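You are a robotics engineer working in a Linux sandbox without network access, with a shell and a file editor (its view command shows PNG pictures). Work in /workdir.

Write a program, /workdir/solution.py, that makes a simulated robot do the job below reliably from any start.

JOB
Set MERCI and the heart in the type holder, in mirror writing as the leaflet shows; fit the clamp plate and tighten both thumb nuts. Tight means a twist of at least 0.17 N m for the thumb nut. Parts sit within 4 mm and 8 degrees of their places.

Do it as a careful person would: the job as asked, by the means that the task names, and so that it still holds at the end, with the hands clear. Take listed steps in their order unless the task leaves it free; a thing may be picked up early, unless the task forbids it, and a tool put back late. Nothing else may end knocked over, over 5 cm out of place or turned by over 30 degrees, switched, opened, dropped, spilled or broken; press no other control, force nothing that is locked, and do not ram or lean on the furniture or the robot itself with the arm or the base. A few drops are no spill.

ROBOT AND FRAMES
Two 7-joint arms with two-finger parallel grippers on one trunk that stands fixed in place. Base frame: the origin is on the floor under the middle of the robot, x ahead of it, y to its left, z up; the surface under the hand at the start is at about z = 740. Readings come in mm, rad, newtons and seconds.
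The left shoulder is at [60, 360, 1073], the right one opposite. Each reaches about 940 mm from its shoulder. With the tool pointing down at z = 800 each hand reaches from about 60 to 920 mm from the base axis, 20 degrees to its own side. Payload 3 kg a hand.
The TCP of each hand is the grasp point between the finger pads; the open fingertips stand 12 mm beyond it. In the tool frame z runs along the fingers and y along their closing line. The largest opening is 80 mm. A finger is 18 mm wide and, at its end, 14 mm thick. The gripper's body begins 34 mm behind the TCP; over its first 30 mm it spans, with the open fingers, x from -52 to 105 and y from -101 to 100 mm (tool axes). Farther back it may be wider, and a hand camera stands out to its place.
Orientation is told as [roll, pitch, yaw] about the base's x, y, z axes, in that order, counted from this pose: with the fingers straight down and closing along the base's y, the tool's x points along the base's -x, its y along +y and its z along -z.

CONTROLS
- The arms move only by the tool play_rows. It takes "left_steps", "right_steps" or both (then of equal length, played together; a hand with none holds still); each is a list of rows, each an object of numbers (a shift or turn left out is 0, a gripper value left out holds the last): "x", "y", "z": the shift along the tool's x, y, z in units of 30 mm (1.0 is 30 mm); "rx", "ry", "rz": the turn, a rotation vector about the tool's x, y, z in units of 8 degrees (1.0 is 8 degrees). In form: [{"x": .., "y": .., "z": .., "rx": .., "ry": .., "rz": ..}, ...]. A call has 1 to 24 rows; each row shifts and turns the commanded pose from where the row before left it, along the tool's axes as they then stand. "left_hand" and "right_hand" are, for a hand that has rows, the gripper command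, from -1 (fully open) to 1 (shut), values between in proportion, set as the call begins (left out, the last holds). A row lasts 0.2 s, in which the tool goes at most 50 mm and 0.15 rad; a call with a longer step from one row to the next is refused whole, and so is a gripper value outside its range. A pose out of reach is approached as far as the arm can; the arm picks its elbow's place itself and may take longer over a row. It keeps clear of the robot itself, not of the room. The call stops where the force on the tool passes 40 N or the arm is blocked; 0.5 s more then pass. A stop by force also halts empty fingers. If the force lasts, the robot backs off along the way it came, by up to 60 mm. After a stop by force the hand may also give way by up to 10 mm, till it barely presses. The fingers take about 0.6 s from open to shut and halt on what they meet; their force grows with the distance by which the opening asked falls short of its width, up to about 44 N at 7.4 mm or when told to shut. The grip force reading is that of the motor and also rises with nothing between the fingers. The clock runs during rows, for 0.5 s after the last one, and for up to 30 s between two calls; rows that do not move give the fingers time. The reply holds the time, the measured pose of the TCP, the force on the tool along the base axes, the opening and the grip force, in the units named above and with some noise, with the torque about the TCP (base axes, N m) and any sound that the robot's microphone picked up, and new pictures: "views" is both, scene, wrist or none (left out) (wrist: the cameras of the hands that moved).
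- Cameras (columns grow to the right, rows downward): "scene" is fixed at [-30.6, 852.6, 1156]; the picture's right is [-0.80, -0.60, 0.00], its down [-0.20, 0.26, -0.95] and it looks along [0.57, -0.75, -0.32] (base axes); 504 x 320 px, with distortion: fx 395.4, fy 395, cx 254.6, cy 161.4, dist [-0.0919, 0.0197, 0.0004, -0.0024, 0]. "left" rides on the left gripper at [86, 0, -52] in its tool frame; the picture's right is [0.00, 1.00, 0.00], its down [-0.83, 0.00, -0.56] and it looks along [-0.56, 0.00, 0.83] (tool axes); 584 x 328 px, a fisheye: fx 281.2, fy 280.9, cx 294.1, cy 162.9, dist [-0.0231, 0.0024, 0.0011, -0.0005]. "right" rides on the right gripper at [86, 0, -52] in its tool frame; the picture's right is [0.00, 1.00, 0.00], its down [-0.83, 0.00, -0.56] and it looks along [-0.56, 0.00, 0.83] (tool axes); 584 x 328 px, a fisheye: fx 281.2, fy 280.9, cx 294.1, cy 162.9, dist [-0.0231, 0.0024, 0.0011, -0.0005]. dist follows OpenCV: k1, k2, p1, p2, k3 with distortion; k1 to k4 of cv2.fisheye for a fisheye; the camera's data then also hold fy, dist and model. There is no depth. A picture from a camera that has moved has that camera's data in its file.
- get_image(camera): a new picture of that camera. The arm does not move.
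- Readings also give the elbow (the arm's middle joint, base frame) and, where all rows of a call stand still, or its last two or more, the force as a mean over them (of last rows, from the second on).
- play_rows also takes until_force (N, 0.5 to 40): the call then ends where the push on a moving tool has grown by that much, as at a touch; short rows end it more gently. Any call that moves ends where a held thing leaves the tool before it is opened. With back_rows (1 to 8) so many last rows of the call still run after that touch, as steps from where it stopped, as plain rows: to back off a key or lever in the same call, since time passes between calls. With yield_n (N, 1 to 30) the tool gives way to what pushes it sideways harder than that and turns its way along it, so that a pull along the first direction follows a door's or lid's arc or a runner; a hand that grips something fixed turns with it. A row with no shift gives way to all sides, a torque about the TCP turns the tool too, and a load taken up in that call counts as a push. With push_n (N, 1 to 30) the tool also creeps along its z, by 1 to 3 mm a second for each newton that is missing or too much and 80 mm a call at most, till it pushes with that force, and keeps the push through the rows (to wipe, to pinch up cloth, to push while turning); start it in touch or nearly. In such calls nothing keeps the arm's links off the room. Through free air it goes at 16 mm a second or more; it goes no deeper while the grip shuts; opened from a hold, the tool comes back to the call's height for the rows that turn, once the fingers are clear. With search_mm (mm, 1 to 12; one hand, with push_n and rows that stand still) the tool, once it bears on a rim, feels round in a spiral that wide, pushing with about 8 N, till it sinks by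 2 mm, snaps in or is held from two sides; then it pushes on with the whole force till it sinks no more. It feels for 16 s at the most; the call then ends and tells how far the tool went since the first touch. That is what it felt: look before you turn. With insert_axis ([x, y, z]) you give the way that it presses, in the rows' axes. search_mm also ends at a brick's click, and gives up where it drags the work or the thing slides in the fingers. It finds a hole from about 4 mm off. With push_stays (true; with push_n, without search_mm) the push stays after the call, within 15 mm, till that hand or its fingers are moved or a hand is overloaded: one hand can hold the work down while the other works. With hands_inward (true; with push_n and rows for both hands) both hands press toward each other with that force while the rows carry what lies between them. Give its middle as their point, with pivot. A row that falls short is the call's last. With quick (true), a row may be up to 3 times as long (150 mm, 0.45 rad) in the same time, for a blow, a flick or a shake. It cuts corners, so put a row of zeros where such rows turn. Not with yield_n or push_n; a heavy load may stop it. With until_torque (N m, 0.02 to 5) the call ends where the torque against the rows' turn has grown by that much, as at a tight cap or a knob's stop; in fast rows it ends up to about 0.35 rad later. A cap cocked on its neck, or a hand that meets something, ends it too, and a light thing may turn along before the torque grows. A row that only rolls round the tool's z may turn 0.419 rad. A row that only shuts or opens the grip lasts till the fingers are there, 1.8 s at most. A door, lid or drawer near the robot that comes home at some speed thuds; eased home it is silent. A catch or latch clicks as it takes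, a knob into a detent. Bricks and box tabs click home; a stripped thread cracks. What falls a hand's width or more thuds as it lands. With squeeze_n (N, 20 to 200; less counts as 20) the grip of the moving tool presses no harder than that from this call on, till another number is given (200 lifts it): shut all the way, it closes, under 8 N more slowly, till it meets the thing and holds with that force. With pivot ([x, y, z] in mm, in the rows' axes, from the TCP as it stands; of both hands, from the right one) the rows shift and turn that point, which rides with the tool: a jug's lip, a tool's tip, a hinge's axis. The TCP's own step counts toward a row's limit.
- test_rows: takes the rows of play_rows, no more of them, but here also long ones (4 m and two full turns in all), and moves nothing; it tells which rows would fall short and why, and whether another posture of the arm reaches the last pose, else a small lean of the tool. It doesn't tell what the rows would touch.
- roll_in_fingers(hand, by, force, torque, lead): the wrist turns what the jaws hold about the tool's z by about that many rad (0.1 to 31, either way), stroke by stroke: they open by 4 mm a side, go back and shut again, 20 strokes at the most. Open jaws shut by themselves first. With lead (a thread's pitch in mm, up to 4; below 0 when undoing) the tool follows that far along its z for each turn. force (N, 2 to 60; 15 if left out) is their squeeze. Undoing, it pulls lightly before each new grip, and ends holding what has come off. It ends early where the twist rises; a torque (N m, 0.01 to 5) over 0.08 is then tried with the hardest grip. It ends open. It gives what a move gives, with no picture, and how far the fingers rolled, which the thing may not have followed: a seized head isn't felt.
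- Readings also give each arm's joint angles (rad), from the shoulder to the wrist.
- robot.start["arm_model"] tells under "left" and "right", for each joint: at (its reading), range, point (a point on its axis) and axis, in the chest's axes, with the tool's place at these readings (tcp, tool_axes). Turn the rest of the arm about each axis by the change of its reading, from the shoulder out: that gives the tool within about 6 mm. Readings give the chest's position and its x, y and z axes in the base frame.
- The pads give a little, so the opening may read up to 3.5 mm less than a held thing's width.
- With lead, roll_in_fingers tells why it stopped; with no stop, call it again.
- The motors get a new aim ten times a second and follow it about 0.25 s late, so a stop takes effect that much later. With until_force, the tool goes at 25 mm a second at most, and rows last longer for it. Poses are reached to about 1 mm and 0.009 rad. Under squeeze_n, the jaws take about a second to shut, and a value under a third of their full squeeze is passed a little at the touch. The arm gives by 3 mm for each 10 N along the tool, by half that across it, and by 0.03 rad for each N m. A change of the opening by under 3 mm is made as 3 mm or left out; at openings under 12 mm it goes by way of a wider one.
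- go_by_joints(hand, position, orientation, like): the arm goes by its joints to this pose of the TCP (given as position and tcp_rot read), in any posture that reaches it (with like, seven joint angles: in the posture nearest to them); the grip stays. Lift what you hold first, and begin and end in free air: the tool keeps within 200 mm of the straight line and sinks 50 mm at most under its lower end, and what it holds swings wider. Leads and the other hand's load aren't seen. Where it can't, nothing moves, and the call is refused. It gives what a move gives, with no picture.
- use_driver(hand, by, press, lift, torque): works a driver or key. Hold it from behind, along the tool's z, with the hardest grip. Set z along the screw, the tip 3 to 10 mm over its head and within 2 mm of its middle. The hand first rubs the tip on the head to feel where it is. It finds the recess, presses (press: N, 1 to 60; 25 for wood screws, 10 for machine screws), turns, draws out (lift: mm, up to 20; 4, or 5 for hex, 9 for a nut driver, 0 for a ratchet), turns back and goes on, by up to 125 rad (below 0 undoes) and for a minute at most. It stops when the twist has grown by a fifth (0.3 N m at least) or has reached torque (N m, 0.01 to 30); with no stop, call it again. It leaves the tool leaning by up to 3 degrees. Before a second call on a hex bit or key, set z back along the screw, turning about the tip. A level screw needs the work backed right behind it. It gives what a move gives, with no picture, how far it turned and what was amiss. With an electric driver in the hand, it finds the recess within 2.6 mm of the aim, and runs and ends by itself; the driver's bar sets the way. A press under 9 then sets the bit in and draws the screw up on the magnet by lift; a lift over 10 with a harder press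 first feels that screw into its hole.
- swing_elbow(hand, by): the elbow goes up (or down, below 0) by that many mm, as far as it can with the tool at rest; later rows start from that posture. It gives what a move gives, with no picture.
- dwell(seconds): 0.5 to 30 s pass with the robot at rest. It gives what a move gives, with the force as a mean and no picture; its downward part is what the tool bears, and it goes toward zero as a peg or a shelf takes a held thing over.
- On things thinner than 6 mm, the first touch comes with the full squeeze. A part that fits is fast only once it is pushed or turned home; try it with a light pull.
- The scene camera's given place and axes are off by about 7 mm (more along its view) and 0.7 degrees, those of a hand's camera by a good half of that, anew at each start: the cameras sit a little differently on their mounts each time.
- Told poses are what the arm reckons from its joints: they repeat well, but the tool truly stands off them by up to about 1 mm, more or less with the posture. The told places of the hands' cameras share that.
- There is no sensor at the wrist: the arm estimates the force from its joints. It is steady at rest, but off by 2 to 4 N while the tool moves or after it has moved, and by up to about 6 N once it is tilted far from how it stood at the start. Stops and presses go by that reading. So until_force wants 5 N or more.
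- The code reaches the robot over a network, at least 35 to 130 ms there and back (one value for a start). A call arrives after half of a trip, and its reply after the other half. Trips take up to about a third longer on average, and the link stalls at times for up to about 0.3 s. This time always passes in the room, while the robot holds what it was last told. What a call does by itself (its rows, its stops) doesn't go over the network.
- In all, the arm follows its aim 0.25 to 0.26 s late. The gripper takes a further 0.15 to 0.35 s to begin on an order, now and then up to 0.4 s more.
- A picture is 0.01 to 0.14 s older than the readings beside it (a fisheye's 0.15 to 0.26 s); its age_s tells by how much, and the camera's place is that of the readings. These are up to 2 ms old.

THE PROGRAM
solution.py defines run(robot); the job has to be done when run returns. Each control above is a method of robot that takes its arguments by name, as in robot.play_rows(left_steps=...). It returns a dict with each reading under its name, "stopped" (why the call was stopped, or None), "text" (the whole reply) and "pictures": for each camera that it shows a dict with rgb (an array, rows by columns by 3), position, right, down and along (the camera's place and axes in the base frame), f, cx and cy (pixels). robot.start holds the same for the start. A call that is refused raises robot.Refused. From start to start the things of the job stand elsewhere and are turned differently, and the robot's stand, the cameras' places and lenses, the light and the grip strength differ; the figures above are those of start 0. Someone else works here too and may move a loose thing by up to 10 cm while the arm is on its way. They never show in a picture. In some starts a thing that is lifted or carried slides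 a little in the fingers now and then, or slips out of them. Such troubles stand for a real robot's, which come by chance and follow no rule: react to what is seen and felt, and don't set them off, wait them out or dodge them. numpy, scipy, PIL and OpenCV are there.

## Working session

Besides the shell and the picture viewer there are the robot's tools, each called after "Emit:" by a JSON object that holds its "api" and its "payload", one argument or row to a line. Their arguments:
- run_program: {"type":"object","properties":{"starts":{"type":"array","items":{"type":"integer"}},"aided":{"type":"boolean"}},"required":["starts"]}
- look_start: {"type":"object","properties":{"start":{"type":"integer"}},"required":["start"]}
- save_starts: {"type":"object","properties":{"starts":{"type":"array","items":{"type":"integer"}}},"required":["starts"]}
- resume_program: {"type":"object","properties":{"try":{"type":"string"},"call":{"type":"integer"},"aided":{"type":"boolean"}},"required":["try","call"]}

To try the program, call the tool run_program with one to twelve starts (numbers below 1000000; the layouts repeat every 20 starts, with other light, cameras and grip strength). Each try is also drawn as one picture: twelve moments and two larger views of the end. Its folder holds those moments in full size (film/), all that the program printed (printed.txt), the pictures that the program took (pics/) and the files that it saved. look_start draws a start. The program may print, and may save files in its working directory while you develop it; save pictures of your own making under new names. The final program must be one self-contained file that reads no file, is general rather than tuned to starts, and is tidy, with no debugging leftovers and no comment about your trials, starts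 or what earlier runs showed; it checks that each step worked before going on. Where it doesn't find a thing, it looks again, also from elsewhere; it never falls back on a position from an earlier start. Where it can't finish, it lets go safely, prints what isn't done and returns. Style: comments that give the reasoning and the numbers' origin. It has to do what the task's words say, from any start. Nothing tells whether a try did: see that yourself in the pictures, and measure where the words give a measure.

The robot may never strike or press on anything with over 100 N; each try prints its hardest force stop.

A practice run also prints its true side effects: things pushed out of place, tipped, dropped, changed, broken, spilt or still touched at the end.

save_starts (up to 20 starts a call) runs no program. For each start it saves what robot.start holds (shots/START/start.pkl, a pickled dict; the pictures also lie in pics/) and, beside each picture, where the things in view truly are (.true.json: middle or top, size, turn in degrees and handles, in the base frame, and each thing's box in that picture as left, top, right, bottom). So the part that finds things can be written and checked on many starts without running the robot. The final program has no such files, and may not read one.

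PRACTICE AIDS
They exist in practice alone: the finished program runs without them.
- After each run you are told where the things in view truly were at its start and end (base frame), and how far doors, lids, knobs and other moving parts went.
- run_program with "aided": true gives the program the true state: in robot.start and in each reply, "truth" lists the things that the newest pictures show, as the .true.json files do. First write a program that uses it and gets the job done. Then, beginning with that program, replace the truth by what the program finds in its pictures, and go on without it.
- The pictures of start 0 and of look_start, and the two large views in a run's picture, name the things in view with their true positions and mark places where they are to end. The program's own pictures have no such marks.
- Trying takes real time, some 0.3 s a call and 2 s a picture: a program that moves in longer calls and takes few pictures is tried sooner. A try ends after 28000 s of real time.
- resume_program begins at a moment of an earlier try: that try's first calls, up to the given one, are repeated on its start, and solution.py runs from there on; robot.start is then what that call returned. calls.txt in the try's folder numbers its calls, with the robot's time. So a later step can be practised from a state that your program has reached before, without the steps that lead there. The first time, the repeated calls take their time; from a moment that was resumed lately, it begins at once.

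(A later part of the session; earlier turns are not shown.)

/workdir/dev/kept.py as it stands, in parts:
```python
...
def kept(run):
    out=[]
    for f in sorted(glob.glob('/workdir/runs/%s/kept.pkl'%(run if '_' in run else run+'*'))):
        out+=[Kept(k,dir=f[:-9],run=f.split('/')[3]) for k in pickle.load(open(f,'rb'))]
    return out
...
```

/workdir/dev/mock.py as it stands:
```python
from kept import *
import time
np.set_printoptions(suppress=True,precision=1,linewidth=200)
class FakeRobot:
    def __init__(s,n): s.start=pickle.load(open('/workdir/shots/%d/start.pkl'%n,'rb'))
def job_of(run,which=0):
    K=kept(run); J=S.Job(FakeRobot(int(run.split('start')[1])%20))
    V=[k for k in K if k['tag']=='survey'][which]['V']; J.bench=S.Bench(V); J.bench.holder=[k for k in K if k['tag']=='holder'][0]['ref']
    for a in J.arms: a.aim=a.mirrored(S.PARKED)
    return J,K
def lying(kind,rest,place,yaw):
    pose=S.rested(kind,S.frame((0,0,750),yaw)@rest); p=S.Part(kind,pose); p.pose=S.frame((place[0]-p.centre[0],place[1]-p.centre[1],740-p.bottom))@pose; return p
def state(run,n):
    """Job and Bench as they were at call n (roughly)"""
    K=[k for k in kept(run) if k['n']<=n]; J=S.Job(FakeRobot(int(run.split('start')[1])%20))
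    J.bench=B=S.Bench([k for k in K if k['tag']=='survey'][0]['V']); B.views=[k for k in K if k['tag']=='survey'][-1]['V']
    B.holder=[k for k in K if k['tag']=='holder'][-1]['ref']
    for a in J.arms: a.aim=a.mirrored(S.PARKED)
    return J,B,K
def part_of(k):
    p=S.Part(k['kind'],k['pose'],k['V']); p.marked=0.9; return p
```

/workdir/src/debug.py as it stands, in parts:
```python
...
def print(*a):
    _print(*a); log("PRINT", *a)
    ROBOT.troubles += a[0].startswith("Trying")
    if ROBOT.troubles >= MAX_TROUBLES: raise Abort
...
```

```bash
cd /workdir && grep -n "PRINT\|STEP\|plate \|plan " runs/047_start107/log.txt | grep -v "in place" | cut -c1-220 | head -90; cat dev/pick.py; cat dev/t82.py
```

```text
3:  38    61 plate 0.90 [373.0 -305.0 754.0] [372.5 -303.7 756.5] 0.00
18: 100   208 STEP set the stamp M
19: 100   208 plan M {'fine': True} right [490.7 126.4 770.3 116.5 10.0 -0.0] [268.2 -105.7 782.2 94.1 10.0 0.0] [-3.0 0.0 30.2]
23: 111   230 PRINT Trying to set the stamp M: the fingers met something on their way to the M.
27: 148   282 STEP set the stamp M
28: 148   282 plan M {'fine': True} left [492.0 124.9 770.3 -62.5 0.0 -0.0] [268.5 -107.5 782.2 -86.0 -0.0 -0.0] [-1.0 0.0 30.2]
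38: 169   320 STEP set the stamp E
39: 169   320 plan E {'fine': True} right [281.2 135.8 768.3 42.1 10.0 -0.0] [267.0 -85.4 774.2 94.5 10.0 0.0] [-6.5 0.0 22.2]
47: 184   345 PRINT Trying to set the stamp E: the right arm was injected drop.
55: 233   431 PRINT Trying to set the stamp E: not all stamps and nuts were found.
73: 326   628 PRINT Trying to set the stamp E: not all stamps and nuts were found.
90: 405   783 STEP set the stamp E
91: 405   783 plan I {'cramped': False} right [217.7 90.1 763.0 148.4 50.0 -0.0] [367.9 16.3 768.3 150.0 -38.0 -0.0] [0.0 13.5 24.2]
97: 423   816 plan E {'fine': True} right [362.4 24.1 764.8 59.2 -0.0 -0.0] [267.3 -88.7 776.7 94.3 0.0 0.0] [-4.5 0.0 24.8]
108: 443   848 STEP set the stamp R
109: 443   848 plan R {'fine': True} right [480.9 -119.9 765.8 -97.3 10.0 0.0] [266.4 -75.1 777.7 94.3 10.0 0.0] [-5.5 0.0 25.8]
119: 463   884 STEP set the stamp C
120: 463   884 plan C {'fine': True} right [466.5 50.8 767.3 -72.2 10.0 0.0] [265.4 -60.9 779.2 94.5 10.0 0.0] [-5.0 0.0 27.2]
130: 481   918 STEP set the stamp I
131: 481   918 plan I {'cramped': False} left [457.1 309.3 757.0 12.7 50.0 -0.0] [363.8 32.0 771.8 -120.0 -40.0 0.0] [11.5 -0.0 31.8]
139: 503   958 plan I {'fine': True} right [361.0 26.3 764.8 58.9 0.0 0.0] [264.4 -48.0 776.7 94.6 0.0 0.0] [-5.0 0.0 24.8]
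150: 524   996 STEP set the stamp heart
151: 524   996 plan heart {'fine': True} left [517.0 184.7 770.3 6.0 0.0 0.0] [263.7 -42.4 782.2 -85.3 -0.0 -0.0] [0.0 0.0 30.2]
163: 544  1032 STEP fit the clamp plate
164: 544  1032 plan plate {'fine': True} right [372.4 -303.2 768.5 -69.1 10.0 0.0] [266.7 -78.4 774.0 94.6 10.0 0.0] [0.5 -0.0 14.5]
166: 551  1046 last look plate True 0.96 0.00 0.00 [-0.3 0.9 -0.0 -0.0 -0.0 -0.1]
168: 556  1054 hold plate 0.74 [-0.4 -0.0 0.7 0.0 -0.0 0.2] 39.40
171: 558  1058 PRINT Trying to fit the clamp plate: the right arm was stopped in row 12 (right hand): the held thing left the tool; the commanded pose is now the measured one.
182: 597  1121 plate 0.81 [301.0 -200.0 740.0] [298.3 -201.0 745.5] 9.82
188: 611  1145 STEP fit the clamp plate
189: 611  1145 plan plate {'cramped': True} right [362.8 -185.7 758.4 100.9 29.8 -0.2] [508.2 28.5 755.5 90.0 20.0 0.0] [66.2 0.5 15.5]
190: 614  1154 last look plate True 0.64 0.00 0.00 [0.0 0.1 -0.0 -0.0 -0.0 -0.2]
192: 619  1162 hold plate 0.65 [-1.4 -0.2 0.7 -0.1 -0.0 -0.5] 35.10
193: 621  1166 hold plate 0.96 [-0.1 -0.0 0.0 -0.1 -0.0 -0.1] 35.10
194: 625  1172 PRINT Trying to fit the clamp plate: the plate had to be moved.
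204: 662  1229 plate 0.98 [442.0 28.0 740.0] [442.3 28.3 742.5] 0.00
210: 675  1252 STEP fit the clamp plate
211: 675  1252 plan plate {'fine': True} right [441.8 28.3 754.5 -0.3 10.0 -0.0] [267.3 -78.3 774.0 94.4 10.0 0.0] [0.5 -0.0 14.5]
212: 679  1257 last look plate True 0.99 0.00 0.00 [0.0 1.1 -0.0 0.0 -0.0 -0.1]
214: 684  1266 hold plate 0.79 [-0.2 0.0 0.6 -0.0 -0.0 0.1] 39.40
217: 686  1267 PRINT Trying to fit the clamp plate: the right arm was stopped in row 7 (right hand): the held thing left the tool; the commanded pose is now the measured one.
227: 724  1325 plate 0.71 [358.0 -14.0 740.0] [358.8 -12.7 752.2] 6.88
228: 728  1332 plate 0.72 [355.0 -17.0 754.0] [358.5 -13.2 753.0] 6.70
229: 732  1342 plate 0.36 [268.0 -77.0 754.0] [278.0 -80.2 786.9] 36.68
230: 736  1352 plate 0.46 [265.0 -77.0 740.0] [261.2 -78.3 773.3] 45.80
231: 736  1352 plan plate {'cramped': False} right [359.6 -12.8 763.5 35.9 6.3 2.3] [550.0 -485.0 753.0 30.0 0.0 0.0] [0.0 0.0 13.0]
232: 739  1362 last look plate True 0.75 0.00 0.00 [-0.8 -0.3 0.0 0.0 0.0 0.1]
234: 744  1370 hold plate 0.88 [-1.2 0.1 0.9 -0.0 -0.2 0.0] 39.40
235: 746  1375 hold plate 0.89 [-0.0 -0.0 0.0 -0.0 0.0 0.0] 39.40
236: 750  1381 PRINT Trying to fit the clamp plate: the plate had to be moved.
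246: 787  1438 plate 1.00 [547.0 -485.0 740.0] [551.2 -484.4 742.5] 0.00
252: 800  1460 STEP fit the clamp plate
253: 800  1460 plan plate {'fine': True} right [550.8 -484.6 754.5 30.1 10.0 -0.0] [266.9 -78.1 774.0 94.4 10.0 -0.0] [0.5 -0.0 14.5]
254: 803  1464 last look plate True 0.99 0.00 0.00 [0.4 0.4 -0.0 0.0 -0.0 -0.2]
256: 808  1472 hold plate 0.80 [-0.6 0.0 0.7 -0.0 -0.3 0.1] 39.40
259: 810  1477 PRINT Trying to fit the clamp plate: the right arm was stopped in row 22 (right hand): the held thing left the tool; the commanded pose is now the measured one.
271: 851  1548 plate 0.56 [223.0 -92.0 740.0] [220.0 -95.6 751.0] 14.08
272: 859  1571 plate 0.41 [271.0 -77.0 781.0] [274.6 -75.8 781.4] 0.00
276: 869  1592 plate 0.39 [205.0 352.0 781.0] [212.0 354.3 765.4] 98.50
284: 882  1622 STEP fit the clamp plate
285: 882  1622 plan plate {'cramped': True} left [229.0 -161.4 763.0 5.5 -5.9 0.6] [441.5 -38.2 755.5 -0.0 -20.0 0.0] [66.2 -0.5 15.5]
289: 891  1636 last look plate False 0.20 0.00 0.00 [-4.7 -5.4 0.0 0.0 -0.0 1.1]
290: 891  1636 PRINT Trying to fit the clamp plate: the plate is not where it was.
301: 930  1699 plate 0.34 [265.0 -77.0 754.0] [270.1 -76.0 777.8] 42.44
302: 930  1699 PRINT Trying to fit the clamp plate: the clamp plate was not found.
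313: 969  1771 plate 0.55 [223.0 -89.0 740.0] [219.3 -89.3 751.4] 14.55
314: 973  1782 plate 0.31 [265.0 -77.0 754.0] [253.7 -74.8 781.4] 0.00
315: 979  1798 plate 0.39 [205.0 -35.0 781.0] [214.3 -19.6 773.3] 11.72
321: 991  1820 plate 0.39 [205.0 346.0 781.0] [211.8 349.1 765.4] 98.69
327:1002  1839 STEP fit the clamp plate
328:1002  1839 plan plate {'cramped': True} left [228.4 -155.1 763.2 5.4 -5.5 0.8] [441.5 -38.2 755.5 -0.0 -20.0 0.0] [66.2 -0.5 15.5]
331:1009  1853 last look plate False 0.20 0.00 0.00 [2.2 -5.7 0.0 0.0 -0.0 1.5]
332:1009  1853 PRINT Trying to fit the clamp plate: the plate is not where it was.
343:1049  1921 plate 0.38 [205.0 -32.0 781.0] [214.8 -25.2 774.0] 11.74
344:1054  1936 plate 0.56 [223.0 -92.0 740.0] [219.4 -89.5 751.1] 14.30
345:1058  1948 plate 0.40 [265.0 -77.0 754.0] [248.6 -78.0 769.3] 44.20
346:1062  1958 plate 0.41 [271.0 -77.0 781.0] [275.1 -83.1 781.9] 0.00
352:1075  1984 STEP fit the clamp plate
353:1075  1984 plan plate {'cramped': True} left [228.5 -155.3 763.0 5.4 -5.7 0.7] [441.5 -38.2 755.5 -0.0 -20.0 0.0] [66.2 -0.5 15.5]
356:1082  1998 last look plate False 0.19 0.00 0.00 [1.8 -5.2 0.0 0.0 -0.0 1.2]
357:1082  1998 PRINT Trying to fit the clamp plate: the plate is not where it was.
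368:1120  2061 plate 0.29 [265.0 -77.0 754.0] [254.7 -73.8 782.1] 0.00
371:1128  2080 plate 0.09 [784.0 355.0 754.0] [777.3 345.6 779.8] 38.55
372:1128  2080 PRINT Trying to fit the clamp plate: the clamp plate was not found.
373:1131  2086 PRINT Not done: fit the clamp plate; put thumb nut 1 on its stud; put thumb nut 2 on its stud; tighten thumb nut 1; tighten thumb nut 2.
# pick.py run:tag:n ...  -> montage
from kept import *
T=[]
for a in sys.argv[1:]:
    run,tag,n=a.split(':'); b,s=run.split('_')
    T+=[t for k in kept('%s_start%s'%(b,s)) if k['tag']==tag and k['n']==int(n) for t in tiles(k)]
sheet(T,min(len(T),1300//max(t.shape[1] for t in T)))
from mock import *
import glob
part=int(sys.argv[1]); i=0
runs=[d.split('/')[-1] for p in sys.argv[2:] for d in sorted(glob.glob('/workdir/runs/%s*'%p))]
for run in runs:
  K=kept(run)
  B=S.Bench.__new__(S.Bench); B.loose=[]; B.fitted={}
  n=0
  for k in K:
    if k['tag']=='holder': B.holder=k['ref']
    if k['tag']!='plate' or not k['views']: continue
    n+=1
    if n>5: break
    i+=1
    if i%2!=part: continue
    t0=time.time()
    V=k['V']; T=[t for v in V for t in v.truth or [] if 'clamp plate' in t['name']]
    B.neighbours=lambda place: k['B'][:-1]+[S.HEAD.at(B.holder)] if k['B'] and S.HEAD.at(B.holder).distance(place)<80 else k['B']
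    p=B.fit_plate(V,k['ref'])
    ok=T and p and np.linalg.norm(p.centre-T[0]['centre'])<4.5 and abs(S.tilt_of(p.pose)-(T[0].get('tilt') or 0))%180<6
    if not (ok and p.likeness>0.75): print(run,k['n'],'OK ' if ok else 'BAD',p and '%.2f'%p.likeness,'off holder %.0f'%np.hypot(*(k['ref'][:2,3]-B.holder[:2,3])),'ref-truth',T and k['ref'][:3,3]-T[0]['centre'],T and T[0].get('tilt'),'fit-truth',T and p and p.centre-T[0]['centre'],p and '%.1f'%S.tilt_of(p.pose),'%.1fs'%(time.time()-t0))
    else: print('.',end='')
```

```bash
cd /workdir/dev && python3 pick.py 047_107:plate:1548 047_107:last:1636 047_107:plate:1771 047_107:last:1853; cat ../src/35_parts.py
```

```text
# ----------------------------------------------------------------------------- stamps and nuts

# A stamp's x runs across its letter and y up the letter. It stands on a foot 24 mm deep; its body is 18 mm deep.
WIDTHS = {"M": 19.0, "E": 12.0, "R": 14.0, "C": 15.5, "I": 11.0, "heart": 21.0, "A": 18.0, "L": 10.0}
FOOT, FACE, LETTER_TOP = 8.0, 27.5, 29.0
NUT_RADIUS, NUT_HEIGHT = 12.0, 11.0
NUT_FLIP = frame((0, 0, NUT_HEIGHT), roll=180)

# The middle lines of the strokes, 2.5 mm wide, as they show on the faces: mirrored.
STROKES = {
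    "M": [[(-7.2, -6.4), (-7.2, 6.4), (0, -2.4), (7.2, 6.4), (7.2, -6.4)]],
    "E": [[(-4, 6.4), (4, 6.4), (4, -6.4), (-4, -6.4)], [(4, 0), (-2.6, 0)]],
    "R": [[(4.7, -6.4), (4.7, 6.4), (-1.5, 6.4), (-3.7, 5.2), (-4.5, 2.8), (-3.7, 0.6), (-1.5, -0.5), (4.7, -0.5)],
          [(-0.5, -0.5), (-4.7, -6.4)]],
    "C": [[(6 * np.cos(a) - 0.4, 6.4 * np.sin(a)) for a in np.radians(range(-140, 141, 20))]],
    "I": [[(0, -6.4), (0, 6.4)], [(-2.7, 6.4), (2.7, 6.4)], [(-2.7, -6.4), (2.7, -6.4)]],
    "heart": [[(side * x, y) for x, y in ((0, -5.6), (5.8, 0.3), (7, 2.7), (6.2, 5.3), (4, 6.4), (2.2, 5.7), (0, 3.2))]
              for side in (1, -1)],
    "A": [[(-6.7, -6.4), (0, 6.4), (6.7, -6.4)], [(-4, -2), (4, -2)]],
    "L": [[(2.2, 6.4), (2.2, -6.4), (-2.8, -6.4)]],
}


def stamp_shape(half):
    foot, ledge, waist, face = (rectangle(half, *size) for size in ((12, 0), (12, FOOT), (9, FOOT), (9, FACE)))
    return Shape([Box((-half, half), (-12, 12), (0, FOOT)), Box((-half, half), (-9, 9), (FOOT, FACE))],
                 [foot, ledge, face, *zip(foot[1:], ledge[1:]), *zip(waist[1:], face[1:])], 1.5)


SHAPES = {kind: stamp_shape(width / 2) for kind, width in WIDTHS.items()}
NUT_RIMS = [circle(NUT_RADIUS, 0), circle(NUT_RADIUS, NUT_HEIGHT)]
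SHAPES["nut"] = Shape([Box((-11.5, 11.5), (-4.8, 4.8), (0, NUT_HEIGHT), frame(yaw=yaw)) for yaw in (0, 45, 90, 135)],
                      NUT_RIMS + [circle(3, NUT_HEIGHT), circle(3.6, 0)], 1.2, hulls=[np.vstack(NUT_RIMS)])
SHAPES["plate"] = PLATE


def marking(kind):
    """Points on a thing's top and how bright each should be: a cream letter on black, or a nut's dark hole."""
    scale, half = 10, 12
    canvas = np.zeros((2 * half * scale,) * 2, np.uint8)
    x, y = np.indices(canvas.shape)[::-1] / scale - half
    if kind == "nut":
        canvas[np.hypot(x, y) > 3] = 255
        inside, z = np.hypot(x, y) < 7, NUT_HEIGHT
    else:
        lines = [np.int32(np.round(scale * (np.array(line) + half))) for line in STROKES[kind]]
        cv2.polylines(canvas, lines, False, 255, int(2.5 * scale))
        if kind == "heart":
            cv2.fillPoly(canvas, lines, 255)
        inside, z = (np.abs(x) < WIDTHS[kind] / 2 - 0.4) & (np.abs(y) < 8.6), LETTER_TOP - 0.6
    chosen = inside & (np.indices(canvas.shape) % 6 == 0).all(0)
    bright = cv2.GaussianBlur(canvas, (0, 0), 0.5 * scale) / 255
    return np.c_[x[chosen], y[chosen], np.full(chosen.sum(), z)], bright[chosen]


MARKINGS = {kind: marking(kind) for kind in [*WIDTHS, "nut"]}


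class Patch:
    """The piece of a view round a place, to compare stamps and nuts with. Known neighbours count neither way."""

    def __init__(self, view, place, neighbours):
        self.view, self.origin, self.to_camera = view, view.origin, inverse(view.camera)
        self.scale = view.eye.focal[0] / np.linalg.norm(place - view.origin)
        half = int(34 * self.scale)
        self.corner = np.round(view.project(place)) - half
        self.pixels = self.corner + np.indices((2 * half + 1,) * 2).T
        behind = apply(view.camera, 1000 * view.eye.rays(self.pixels))
        self.shown = sample(view.looks["part"], self.pixels)
        self.face = np.dstack([sample(view.tones, self.pixels)[..., 0], view.sees(behind)]).astype(np.float32)
        # Brass that glares is bleached, so what is overexposed tells nothing either.
        glare = (sample(view.rgb[..., 0], self.pixels) > 248) & (self.shown < 0.9)
        self.seen = view.sees(behind) & ~glare
        black = self.shown > sample(view.looks["yellow"], self.pixels) + 0.2
        for box in neighbours:
            self.seen &= ~(box.hides(view.origin, behind) & (black if isinstance(box, Steel) else True))
        self.gain = ((2 * self.shown - 1) * self.seen).astype(np.float32)

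    def project(self, pose, points):
        return self.view.eye.pixels(apply(self.to_camera @ pose, points)) - self.corner

    def middle(self, place):
        """The middle of the blot nearest to a place."""
        pixel = self.view.project(place)
        for _ in range(6):
            weights = self.shown * self.seen * (np.linalg.norm(self.pixels - pixel, axis=-1) < 19 * self.scale) + 1e-6
            pixel = np.tensordot(weights, self.pixels, 2) / weights.sum()
        return pixel

    def outline(self, kind, pose):
        mask = np.zeros(self.gain.shape, np.uint8)
        shape = SHAPES[kind]
        # Blur widens a blot by about 3 %.
        for corners in self.project(pose, shape.middle + 1.03 * (shape.hulls - shape.middle)):
            cv2.fillConvexPoly(mask, cv2.convexHull(np.int32(16 * corners)), 1, cv2.LINE_4, 4)
        return mask

    def covered(self, kind, pose):
        """What an outline covers of the blot, less what it covers of the background; a part shows about 500 mm2."""
        return float(np.vdot(self.gain, self.outline(kind, pose))) / self.scale ** 2 / 500

    def likeness(self, kind, pose):
        """Shared over joint area of an outline and of the blot in and just round it."""
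        inside = self.outline(kind, pose)
        near = cv2.dilate(inside, np.ones((int(8 * self.scale) | 1,) * 2))
        return np.sum(self.shown * self.seen * inside) / (np.sum(np.maximum(self.shown, inside) * self.seen * near) + 1)

    def marked(self, kind, pose):
        """Correlation of a thing's marking with what shows there, and how squarely the camera sees that."""
        if kind == "nut" and apply(inverse(pose), self.origin)[2] < 0:
            pose = pose @ NUT_FLIP
        facing = ramp(unit(self.origin - apply(pose, (0, 0, FACE / 2))) @ pose[:3, 2], 0.5, 0.7)
        points, bright = MARKINGS[kind]
        shown, weights = sample(self.face, self.project(pose, points)).T
        if not facing or weights.mean() < 0.5:
            return 0.0, 0.0
        a, b = (values - values @ weights / weights.sum() for values in (shown, bright))
        return (a * b) @ weights / np.sqrt((a * a) @ weights * ((b * b) @ weights) + 1e-9), facing


def marking_match(kind, pose, patches, enough=1.0):
    """The mean over the views; it is marked down unless they see the top squarely enough, taken together."""
    values, weights = np.array([patch.marked(kind, pose) for patch in patches]).T
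    return values @ weights / max(enough, weights.sum())


def coverage(kind, pose, patches):
    return sum(patch.covered(kind, pose) for patch in patches) / len(patches)


def merit(kind, pose, patches):
    """Outline and marking together. The square keeps chance matches of a marking, up to 0.4, from counting much."""
    marked = marking_match(kind, pose, patches)
    return coverage(kind, pose, patches) + 0.5 * marked * abs(marked)


def edge_share(kind, pose, views, neighbours):
    """The share of a thing's edges that show in the views; each view is allowed a millimetre of error."""
    solid = [box for box in neighbours if not isinstance(box, Steel)]
    return np.mean([align([SHAPES[kind]], pose, [view], ANYHOW / 12, (3, 2), solid)[1] for view in views])


# Which shifts and turns are free, along and about x, y and z.
ALL, SLIDING, LEVEL = (1, 1, 1, 1, 1, 1), (1, 1, 0, 0, 0, 1), (1, 1, 1, 0, 0, 1)


def climb(score, kind, pose, patches, sizes, free=ALL, axes=np.eye(4)):
    """Shift and turn a thing along the free ones of some axes, in steps of the given sizes, while its score grows."""
    best = score(kind, pose, patches)
    own = np.kron(np.eye(2), axes[:3, :3].T @ pose[:3, :3])
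    # It turns about its middle or about its top; the latter keeps a marking that fits in place.
    middle = SHAPES[kind].middle
    for size in sizes:
        moves = [frame(pivot) @ nudge(sign * step) @ frame(-pivot)
                 for step in np.diag([size] * 3 + [size / 14] * 3)[np.array(free, bool)] @ own for sign in (1, -1)
                 for pivot in ([middle, 2 * middle] if step[3:].any() else [middle])]
        for _ in range(8):
            before = best
            for move in moves:
                value = score(kind, pose @ move, patches)
                if value > best:
                    best, pose = value, pose @ move
            if best - before < 1e-3:
                break
    return best, kind, pose


def rested(kind, pose):
    """The nearest pose, with the same middle, in which a thing can rest on level ground."""
    # On its front or back a stamp is tilted by 8 degrees, since its foot stands out.
    sides = circle(1, 0) if kind == "nut" else [(1, 0, 0), (-1, 0, 0), (0, 0.99, -0.14), (0, -0.99, -0.14)]
    up = max(np.vstack([UP, -UP, sides]) @ pose[:3, :3].T, key=lambda way: way[2])
    middle = apply(pose, SHAPES[kind].middle)
    turn = unit(np.cross(up, UP)) * np.arccos(min(1, up[2] / np.linalg.norm(up)))
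    return frame(middle) @ nudge(np.r_[0, 0, 0, turn]) @ frame(-middle) @ pose


def resting(kind, turn):
    """A turned thing, shifted so that it touches the origin's level with its middle over the origin."""
    part = Part(kind, turn)
    return frame((*-part.centre[:2], -part.bottom)) @ turn


class Part:
    """A loose thing with its pose and the close views that it was found in."""

    def __init__(self, kind, pose, views=()):
        self.kind, self.pose, self.views = kind, pose, list(views)
        self.likeness = self.marked = self.edges = 0.0

    @property
    def shape(self):
        return SHAPES[self.kind]

    @property
    def centre(self):
        return apply(self.pose, self.shape.middle)

    @property
    def bottom(self):
        return apply(self.pose, self.shape.hulls)[..., 2].min()

    @property
    def named(self):
        """Whether its kind is certain. The outline of a stamp that hides its face tells only about how wide it is."""
        # One that stands and has been seen from all sides is known even where the views disagree by a millimetre.
        seen_round = len(self.views) > 2 and tilt_of(self.pose) < 1
        return self.kind not in WIDTHS or self.marked > (0.45 if seen_round else 0.65)

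    @property
    def hidden(self):
        """Whether it is a stamp that has to be stood up before its letter can be read."""
        return not self.named and tilt_of(self.pose) > 30

    def boxes(self, grown=0.0):
        return self.shape.at(self.pose, grown)

    def refit(self, views, neighbours, free=SLIDING, axes=np.eye(4)):
        """Correct the pose along the free axes, and tell whether the views show the thing there."""
        if self.kind == "plate":
            leeway = np.where(free, ANYHOW, 1e-5)
            self.pose, self.likeness = align([PLATE], self.pose, views, leeway, (14, 9, 5, 3, 2), neighbours)
            # Against the holder's dark steel it loses up to half of its edges.
            touching = distance_from(neighbours, apply(self.pose, PLATE.points)).min() < 10
            return self.likeness > (0.33 if touching else 0.6)
        patches = [Patch(view, self.centre, neighbours) for view in views]
        _, _, self.pose = climb(merit, self.kind, self.pose, patches, (1.6, 0.8, 0.4, 0.2), free, axes)
        self.likeness = min(patch.likeness(self.kind, self.pose) for patch in patches)
        self.marked = marking_match(self.kind, self.pose, patches)
        self.edges = edge_share(self.kind, self.pose, views, neighbours)
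        return self.edges + self.likeness + 0.3 * max(0, self.marked) > 1.15

    def settle(self, levels, neighbours):
        """Put a thing that is nearly on one of the levels exactly on it; two views tell height only to 2 mm.

        Tells whether it is a part at all: these show 0.65 or more of their edges, flowers and beads under 0.45.
        """
        lift = min(np.array(levels) - self.bottom, key=abs)
        self.pose = frame((0, 0, lift if abs(lift) < 3.1 else 0)) @ self.pose
        return self.refit(self.views, neighbours) and self.edges > 0.5 and self.bottom > TABLE - 1


def meeting_point(views, place, neighbours):
    """The point nearest to the rays through the middle of the blot at a place."""
    normal, side = 0.01 * np.eye(3), 0.01 * place
    for view in views:
        ray = view.camera[:3, :3] @ view.eye.rays(Patch(view, place, neighbours).middle(place))
        across = np.eye(3) - np.outer(ray, ray)
        normal, side = normal + across, side + across @ view.origin
    x, y, z = np.linalg.solve(normal, side)
    return np.array([x, y, np.clip(z, TABLE + 5, TABLE + 55)])


def best_of(entries, count):
    return sorted(entries, key=lambda entry: -entry[0])[:count]


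def hole_radius(pose, view):
    """The radius of the hole in a nut's face: that of a circle fitted to the strongest edges round its axis."""
    ways, radii = circle(1, 0)[1:], np.arange(1.0, 6.01, 0.1)
    rows, middle = np.c_[ways[:, :2], np.ones(len(ways))], np.array([0, 0, NUT_HEIGHT])
    for _ in range(3):
        tones = sample(view.tones, view.project(apply(pose, middle + ways[:, None] * radii[:, None])))
        edges = radii[3:-3][np.argmax(np.linalg.norm(tones[:, 6:] - tones[:, :-6], axis=-1), 1)]
        x, y, radius = least_squares(lambda fit: rows @ fit - edges, (0, 0, np.median(edges)),
                                     loss="cauchy", f_scale=0.3).x
        middle += (x, y, 0)
    return radius


def oriented(pose, views):
    """A nut's pose with z out of its top. It takes the thread only one way up, and its hole tells which.

    That shows a radius of 2.9 mm in the top and of 3.6 mm in the underside.
    """
    def top_shows(face):
        facing = [view for view in views if unit(apply(inverse(face), view.origin))[2] > 0.5]
        return sum(3.25 - hole_radius(face, view) for view in facing) + 0.01 * face[2, 2]

    return max(pose, pose @ NUT_FLIP, key=top_shows)


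def recognise(views, centre, neighbours):
    """The stamp or nut with about a given centre that best explains two or more close views.

    A narrow, a middling and a wide stamp are tried on their foot, side, front and face and leaning, and a nut
    flat and on its rim, each at every turn. Into the outlines that fit best go all letters, both ways round.
    """
    patches = [Patch(view, centre, neighbours) for view in views]

    def turned(kinds, rest, yaws):
        poses = [(kind, frame(centre, yaw) @ rest @ frame(-SHAPES[kind].middle)) for kind in kinds for yaw in yaws]
        return best_of([(coverage(kind, pose, patches), kind, pose) for kind, pose in poses], 1)[0][1:]

    rests = [(frame(roll=angle), 180) for angle in (0, 180)]
    rests += [(frame(pitch=angle), 360) for angle in (45, 90)] + [(frame(roll=angle), 360) for angle in (50, 98)]
    outlines = [climb(coverage, *turned(("I", "C", "heart"), rest, range(first, first + 90, 15)), patches, (1.6, 0.8))
                for rest, period in rests for first in range(0, period, 90)]
    fits = [climb(merit, *turned(["nut"], frame(roll=angle), range(0, 360, 15)), patches, (1.6, 0.8))
            for angle in (0, 40, 90)]
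    for _, _, pose in best_of(outlines, 5):
        fits += [climb(merit, kind, pose @ frame(yaw=yaw), patches, (1.0,), LEVEL, pose)
                 for kind in WIDTHS for yaw in (0, 180)]
    # Where the face is hardly seen, the edges have to tell the width: so the best fit of every kind stays in, too.
    fits = best_of(fits, len(fits))
    kinds = [kind for _, kind, _ in fits]
    fits = [climb(merit, kind, pose, patches, (1.6, 0.8, 0.4))
            for rank, (_, kind, pose) in enumerate(fits) if rank < 7 or kind not in kinds[:rank]]
    flat = [climb(merit, kind, rested(kind, pose), patches, (1.6, 0.8, 0.4), LEVEL) for _, kind, pose in fits]

    def credit(kind, pose):
        solid = [box for box in neighbours if not isinstance(box, Steel)]
        overlap = max(0, -2 - distance_from(solid, apply(pose, SHAPES[kind].points)).min())
        return 0.5 * edge_share(kind, pose, views, neighbours) - 0.05 * overlap

    # Most things rest flat; one is taken to lean only where that fits clearly better, and not through a neighbour.
    _, kind, pose = best_of([(value - doubt + credit(kind, pose), kind, pose)
                             for doubt, entries in ((0, flat), (0.08, fits)) for value, kind, pose in entries], 1)[0]
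    return Part(kind, oriented(pose, views) if kind == "nut" else pose, views)Traceback (most recent call last):
  File "/workdir/dev/pick.py", line 7, in <module>
    sheet(T,min(len(T),1300//max(t.shape[1] for t in T)))
                             ~~~^^^^^^^^^^^^^^^^^^^^^^^
ValueError: max() iterable argument is empty
```

View /workdir/pics/m1.png

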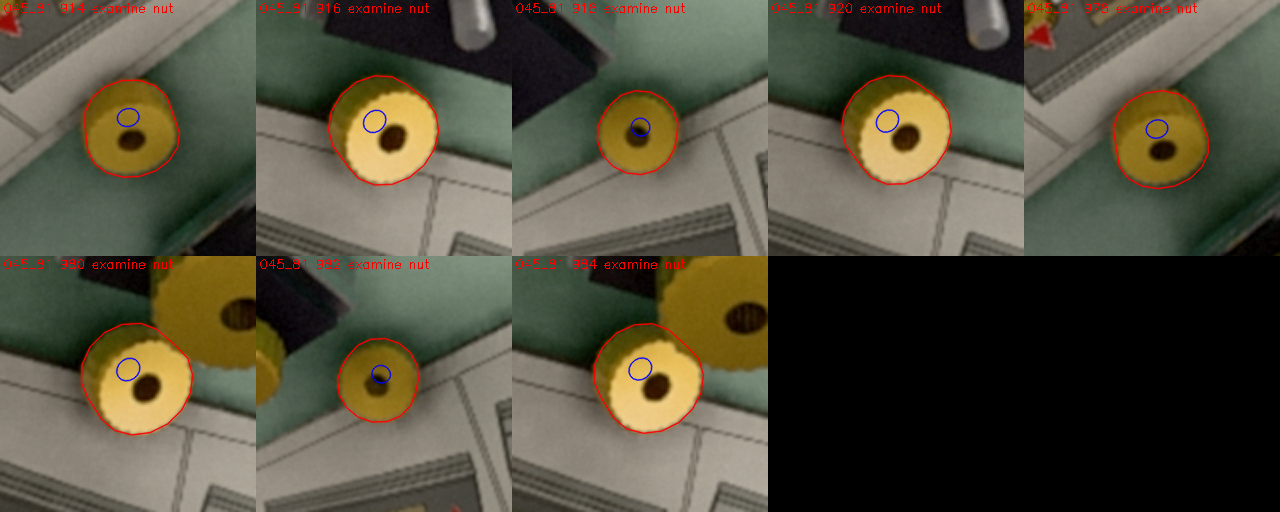

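```bash
cd /workdir/dev && cat kept.py; cat ../src/debug.py; ls ../runs/047_start107 | head; python3 - <<'E'
from kept import *
K=kept('047_start107')
print([(k['tag'],k['n']) for k in K if k['n']>1470])
E
```

```text
import sys; sys.path.insert(0,'/workdir/dev')
from data import *
S=lib()
import json,functools
@functools.cache
def index(dir):
    fs=sorted(glob.glob(dir+'/pics/*t.json'),key=lambda f:int(f.split('/')[-1].split('_')[0])); fs=[f for f in fs if '/000_' not in f]
    return fs,np.array([json.load(open(f))['position'] for f in fs])
def find(dir,d):
    fs,P=index(dir)
    if 'i' in d: return fs[d['i']][:-4]+'png'
    return fs[np.argmin(np.linalg.norm(P-(d['tool']@d['eye']['told'])[:3,3],axis=1)+0.004*np.abs(np.array([int(f.split('/')[-1].split('_')[0]) for f in fs])-d['n']*1.2))][:-4]+'png'
class Kept(dict):
    def __missing__(self,key):
        if key=='V':
            V=[]
            for d in self['views']:
                e=S.Eye.__new__(S.Eye); e.__dict__.update(d['eye'])
                if int(self['run'][:3])<=20: e.mount=S.frame((-0.2,0,1.5))@e.mount
                rgb=cv2.imread(find(self['dir'],d))[:,:,::-1].copy()
                v=S.View(e,d['tool'],d['gap'],{'rgb':rgb}); v.n=d['n']; v.side=d['side']; v.truth=d.get('truth'); V.append(v)
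            return V
        if key=='B': return [S.Box(*np.c_[l,h],p) for l,h,p in self['boxes']]
        raise KeyError(key)
def kept(run):
    out=[]
    for f in sorted(glob.glob('/workdir/runs/%s/kept.pkl'%(run if '_' in run else run+'*'))):
        out+=[Kept(k,dir=f[:-9],run=f.split('/')[3]) for k in pickle.load(open(f,'rb'))]
    return out
def tiles(k,zoom=2,half=64):
    T=[]
    for v in k['V']:
        if k['tag']=='survey': im=draw(S,v,[],1)
        elif k['tag']=='holder': im=draw(S,v,[(S.HOLDER,k['ref'])],1)
        elif k['kind']=='plate': im=draw(S,v,[(S.PLATE,k['ref'],(0,255,0)),(S.PLATE,k['pose'])],1)
        else:
            p=S.Part(k['kind'],k['pose']); c=k['ref'][:3,3] if k['tag']=='examine' else p.centre
            im=draw_part(S,v,[p],zoom,(c,half)); o=np.round(v.project(c))-half
            for h in p.shape.hulls if k['tag']!='examine' else []:
                q=(v.project(S.apply(k['ref'],h))-o+0.5)*zoom-0.5
                cv2.polylines(im,[cv2.convexHull(np.int32(q*16))],True,(0,255,0),1,cv2.LINE_AA,4)
        T.append(label(im,'%s %d %s %s'%(k['run'].replace('start',''),v.n,k['tag'],k['kind'])))
    return T
if __name__=='__main__':
    K=kept(sys.argv[1]); tags=sys.argv[2].split(','); a,b=(int(x) for x in sys.argv[3:5]) if len(sys.argv)>3 else (0,9999)
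    T=[t for k in K if (k['tag'] in tags or '%s:%s'%(k['tag'],k['kind']) in tags) and a<=k['n']<=b for t in tiles(k)][:25]
    sheet(T,min(len(T),1300//max(t.shape[1] for t in T)))

import pickle, time
K = np.r_[1, 1, 1, 57.3, 57.3, 57.3]
KEPT = []
def yaw_of(pose): return np.degrees(np.arctan2(pose[1, 0], pose[0, 0]))
T0 = time.time()
MAX_TROUBLES = 20
MAX_REAL = 4500
DROP_RATE, MAX_DROPS, DROP_SEED = 0.3, 3, 4
DROP_KINDS, DROP_ROWS = (), (1, 26)
OVER = {}
STOP_AT = None
FAKE = (0, 0)
class Abort(Exception): pass
def fmt(a):
    if isinstance(a, (float, np.floating)): return "%.2f" % a
    if isinstance(a, np.ndarray): return "[" + " ".join("%.1f" % v for v in a.ravel()) + "]"
    return str(a)
def log(*a):
    with open("log.txt", "a") as f: f.write("%4d %5.0f " % (ROBOT.n, ROBOT.t) + " ".join(map(fmt, a)) + "\n")
    if a[0] == "STEP" and STOP_AT and a[1].startswith(STOP_AT): raise Abort
_view_init = View.__init__
def _init(self, eye, tool, gap, picture):
    _view_init(self, eye, tool, gap, picture)
    self.i, self.truth = ROBOT.pics - 1, ROBOT.last.get("truth")
    self.n, self.side = ROBOT.n, [k for k, p in ROBOT.last["pictures"].items() if p is picture][0]
View.__init__ = _init
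def keep(tag, part, views, ref, boxes=()):
    KEPT.append(dict(tag=tag, n=ROBOT.n, kind=part and part.kind, pose=part and part.pose.copy(), ref=ref, boxes=[(b.low, b.high, b.pose) for b in boxes],
                     views=[dict(i=v.i, truth=v.truth, n=v.n, side=v.side, tool=v.tool, gap=v.gap, eye=dict(v.eye.__dict__)) for v in views]))
class Spy:
    pics = 0
    def __init__(self, robot): self.r, self.n, self.t, self.troubles, self.spent = robot, 0, 0, 0, 0
    drops, plan, count = 0, None, 0
    def inject(self, f, name, k):
        """practice only: let go of a carried part at a random row"""
        plan = JOB.carrying
        if not DROP_RATE or plan is None or name != "play_rows" or JOB.stale: return f(**k)
        if plan is not self.plan:
            self.plan = plan
            self.count = int(self.rng.integers(*DROP_ROWS)) if self.rng.random() < DROP_RATE and (not DROP_KINDS or plan.part.kind in DROP_KINDS) and self.drops < MAX_DROPS else 10 ** 6
        side = plan.arm.side; rows = k[side + "_steps"]
        if "until_force" in k or "push_n" in k: self.count = 10 ** 6
        if self.count > len(rows):
            self.count -= len(rows); return f(**k)
        f(**{side + "_steps": rows[:self.count]}); self.count = 10 ** 6; self.drops += 1
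        r = f(**{side + "_steps": [{}], side + "_hand": 1 - (plan.width + 5) / 40})
        log("INJECTED DROP", plan.part.kind, np.array(r[side + "_position"]), "holder frame", apply(inverse(JOB.bench.holder), r[side + "_position"]))
        r = f(**{side + "_steps": [{}], side + "_hand": 1}); self.n += 2
        return dict(r, stopped="injected drop")
    def __getattr__(self, name):
        f = getattr(self.r, name)
        if name in ("start", "Refused"): return f
        def g(**k):
            self.n += 1
            if time.time() - T0 > MAX_REAL: raise Abort
            t0 = time.time(); r = self.inject(f, name, k); self.spent += time.time() - t0
            self.t = r.get("t", self.t) or self.t; self.last = r; self.pics += len(r.get('pictures') or ())
            if name == "test_rows" and "fall short" in r["text"]: log("   test:", list(k)[0][:5], r["text"][:300].replace("\n", " "))
            if r.get("stopped") and "until_force" not in k: log("   stopped:", name, r["stopped"])
            for l in r['text'].split('\n'):
                if 'sound' in l or 'heard' in l: log('   SOUND', l)
            return r
        return g
_job_init = Job.__init__
def _jinit(self, robot):
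    global JOB
    JOB = self; _job_init(self, robot)
Job.__init__ = _jinit
class fake: place, count, mode = None, 0, 0
_oriented, _release = oriented, Job.release
def oriented(pose, views):
    pose = _oriented(pose, views)
    if fake.count < fake.mode and (fake.place is None or np.hypot(*(pose[:2, 3] - fake.place)) < 30):
        fake.place = pose[:2, 3]; log("FAKE FLIP"); return pose @ NUT_FLIP
    return pose
def _rel(self):
    plan = self.carrying
    if plan.part.kind == "nut" and apart(plan.goal, self.bench.holder) > 90: fake.place = plan.goal[:2, 3]; fake.count += 1
    _release(self)
Job.release = _rel
def nut_yaw(arm, way, want):
    if not want: return ""
    r = ROBOT.r.get_image(camera=arm.side); ROBOT.pics += 1; ROBOT.n += 1
    T = r.get("truth") or []
    nuts = [t["yaw"] for t in T if "nut" in t["name"] and np.hypot(*(np.array(t["centre"][:2]) - way[:2])) < 20]
    holder = [t["yaw"] for t in T if "holder" in t["name"]]
    return "NUT %s holder %s" % (nuts, holder)
_insert, overs = Job.insert, Counter()
def _ins(self, seat, entries):
    """practice only: drop a part over the holder"""
    plan = self.carrying; arm = plan.arm; kind = plan.part.kind if plan.part.kind in ("plate", "nut") else "stamp"
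    rate, most, off = OVER.get(kind, (0, 0, 0))
    if overs[kind] < most and ROBOT.rng.random() < rate:
        overs[kind] += 1
        x, y, yaw = ROBOT.rng.uniform(-1, 1, 3) * off
        way = lifted(waypoint(self.bench.holder @ frame((x, y, 0), yaw) @ seat @ plan.grip, plan.place[3]), arm.points, 8)
        arm.go(way, self.obstacles())
        arm.play([{}], **{arm.side + "_hand": 1 - (plan.width + 5) / 40})
        log("INJECTED DROP", plan.part.kind, "over", np.array([x, y, yaw]))
        arm.play([{}], **{arm.side + "_hand": 1})
        raise Trouble("injected drop")
    _insert(self, seat, entries)
Job.insert = _ins
_finish = Job.finish
RECHECK = False
def _fin(self):
    if RECHECK and len(self.tight) == 2:
        for name in NUTS:
            log("RECHECK", name); arm, way = self.straddle(name); log("before", nut_yaw(arm, way, True))
            for _ in range(3): self.stroke(arm, way, FIRM)
            arm.move([way]); arm.move([raised(way, 35)], 15.0)
    _finish(self)
Job.finish = _fin
_run, _print = run, print
def print(*a):
    _print(*a); log("PRINT", *a)
    ROBOT.troubles += a[0].startswith("Trying")
    if ROBOT.troubles >= MAX_TROUBLES: raise Abort
def run(robot):
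    global ROBOT
    ROBOT = Spy(robot)
    ROBOT.rng = np.random.default_rng([DROP_SEED, int(abs(robot.start["left_position"][0]) * 10), int(robot.start["pictures"]["left"]["f"] * 100)])
    fake.mode = int(ROBOT.rng.choice(FAKE))
    try: _run(ROBOT)
    except Abort: _print("ABORTED")
    finally:
        import resource; log("real time", time.time() - T0, "in calls", ROBOT.spent, "MB", resource.getrusage(resource.RUSAGE_SELF).ru_maxrss // 1000)
        pickle.dump(KEPT, open("kept.pkl", "wb"))
calls.txt
film
film.png
kept.pkl
log.txt
pics
printed.txt
solution.py
[]
```

```bash
cd /workdir/dev && ls -la ../runs/047_start107; python3 - <<'E'
from kept import *
K=kept('047_start107')
print(len(K), [(k['tag'],k['n']) for k in K if k['n']>800])
E
```

```text
total 2732
drwxr-xr-x   4 agent agent    4096 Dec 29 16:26 .
drwxr-xr-x 133 agent agent    4096 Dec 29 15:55 ..
-rw-r--r--   1 agent agent   25563 Jan  1  1970 calls.txt
drwxr-xr-x   2 agent agent    4096 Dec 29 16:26 film
-rw-r--r--   1 agent agent 1645199 Jan  1  1970 film.png
-rw-r--r--   1 agent agent  912810 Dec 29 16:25 kept.pkl
-rw-r--r--   1 agent agent   29364 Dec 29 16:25 log.txt
drwxr-xr-x   2 agent agent   28672 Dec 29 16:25 pics
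-rw-r--r--   1 agent agent    1283 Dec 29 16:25 printed.txt
-rw-r--r--   1 agent agent  118853 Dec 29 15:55 solution.py
217 [('last', 803), ('hold', 808), ('survey', 842), ('holder', 846), ('place', 846), ('place', 846), ('place', 846), ('place', 846), ('place', 846), ('place', 846), ('place', 846), ('place', 846), ('plate', 851), ('plate', 859), ('plate', 869), ('last', 891), ('survey', 922), ('holder', 926), ('place', 926), ('place', 926), ('place', 926), ('place', 926), ('place', 926), ('place', 926), ('place', 926), ('place', 926), ('plate', 930), ('survey', 960), ('holder', 964), ('place', 964), ('place', 964), ('place', 964), ('place', 964), ('place', 964), ('place', 964), ('place', 964), ('place', 964), ('plate', 969), ('plate', 973), ('plate', 979), ('plate', 991), ('last', 1009), ('survey', 1039), ('holder', 1043), ('place', 1043), ('place', 1043), ('place', 1043), ('place', 1043), ('place', 1043), ('place', 1043), ('place', 1043), ('place', 1043), ('plate', 1049), ('plate', 1054), ('plate', 1058), ('plate', 1062), ('last', 1082), ('survey', 1112), ('holder', 1116), ('place', 1116), ('place', 1116), ('place', 1116), ('place', 1116), ('place', 1116), ('place', 1116), ('place', 1116), ('place', 1116), ('plate', 1120), ('plate', 1128)]
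```

```bash
cd /workdir/dev && python3 pick.py 047_107:plate:851 047_107:last:891 047_107:plate:969 047_107:last:1009 047_107:plate:1054
```

```text
(no output)
```

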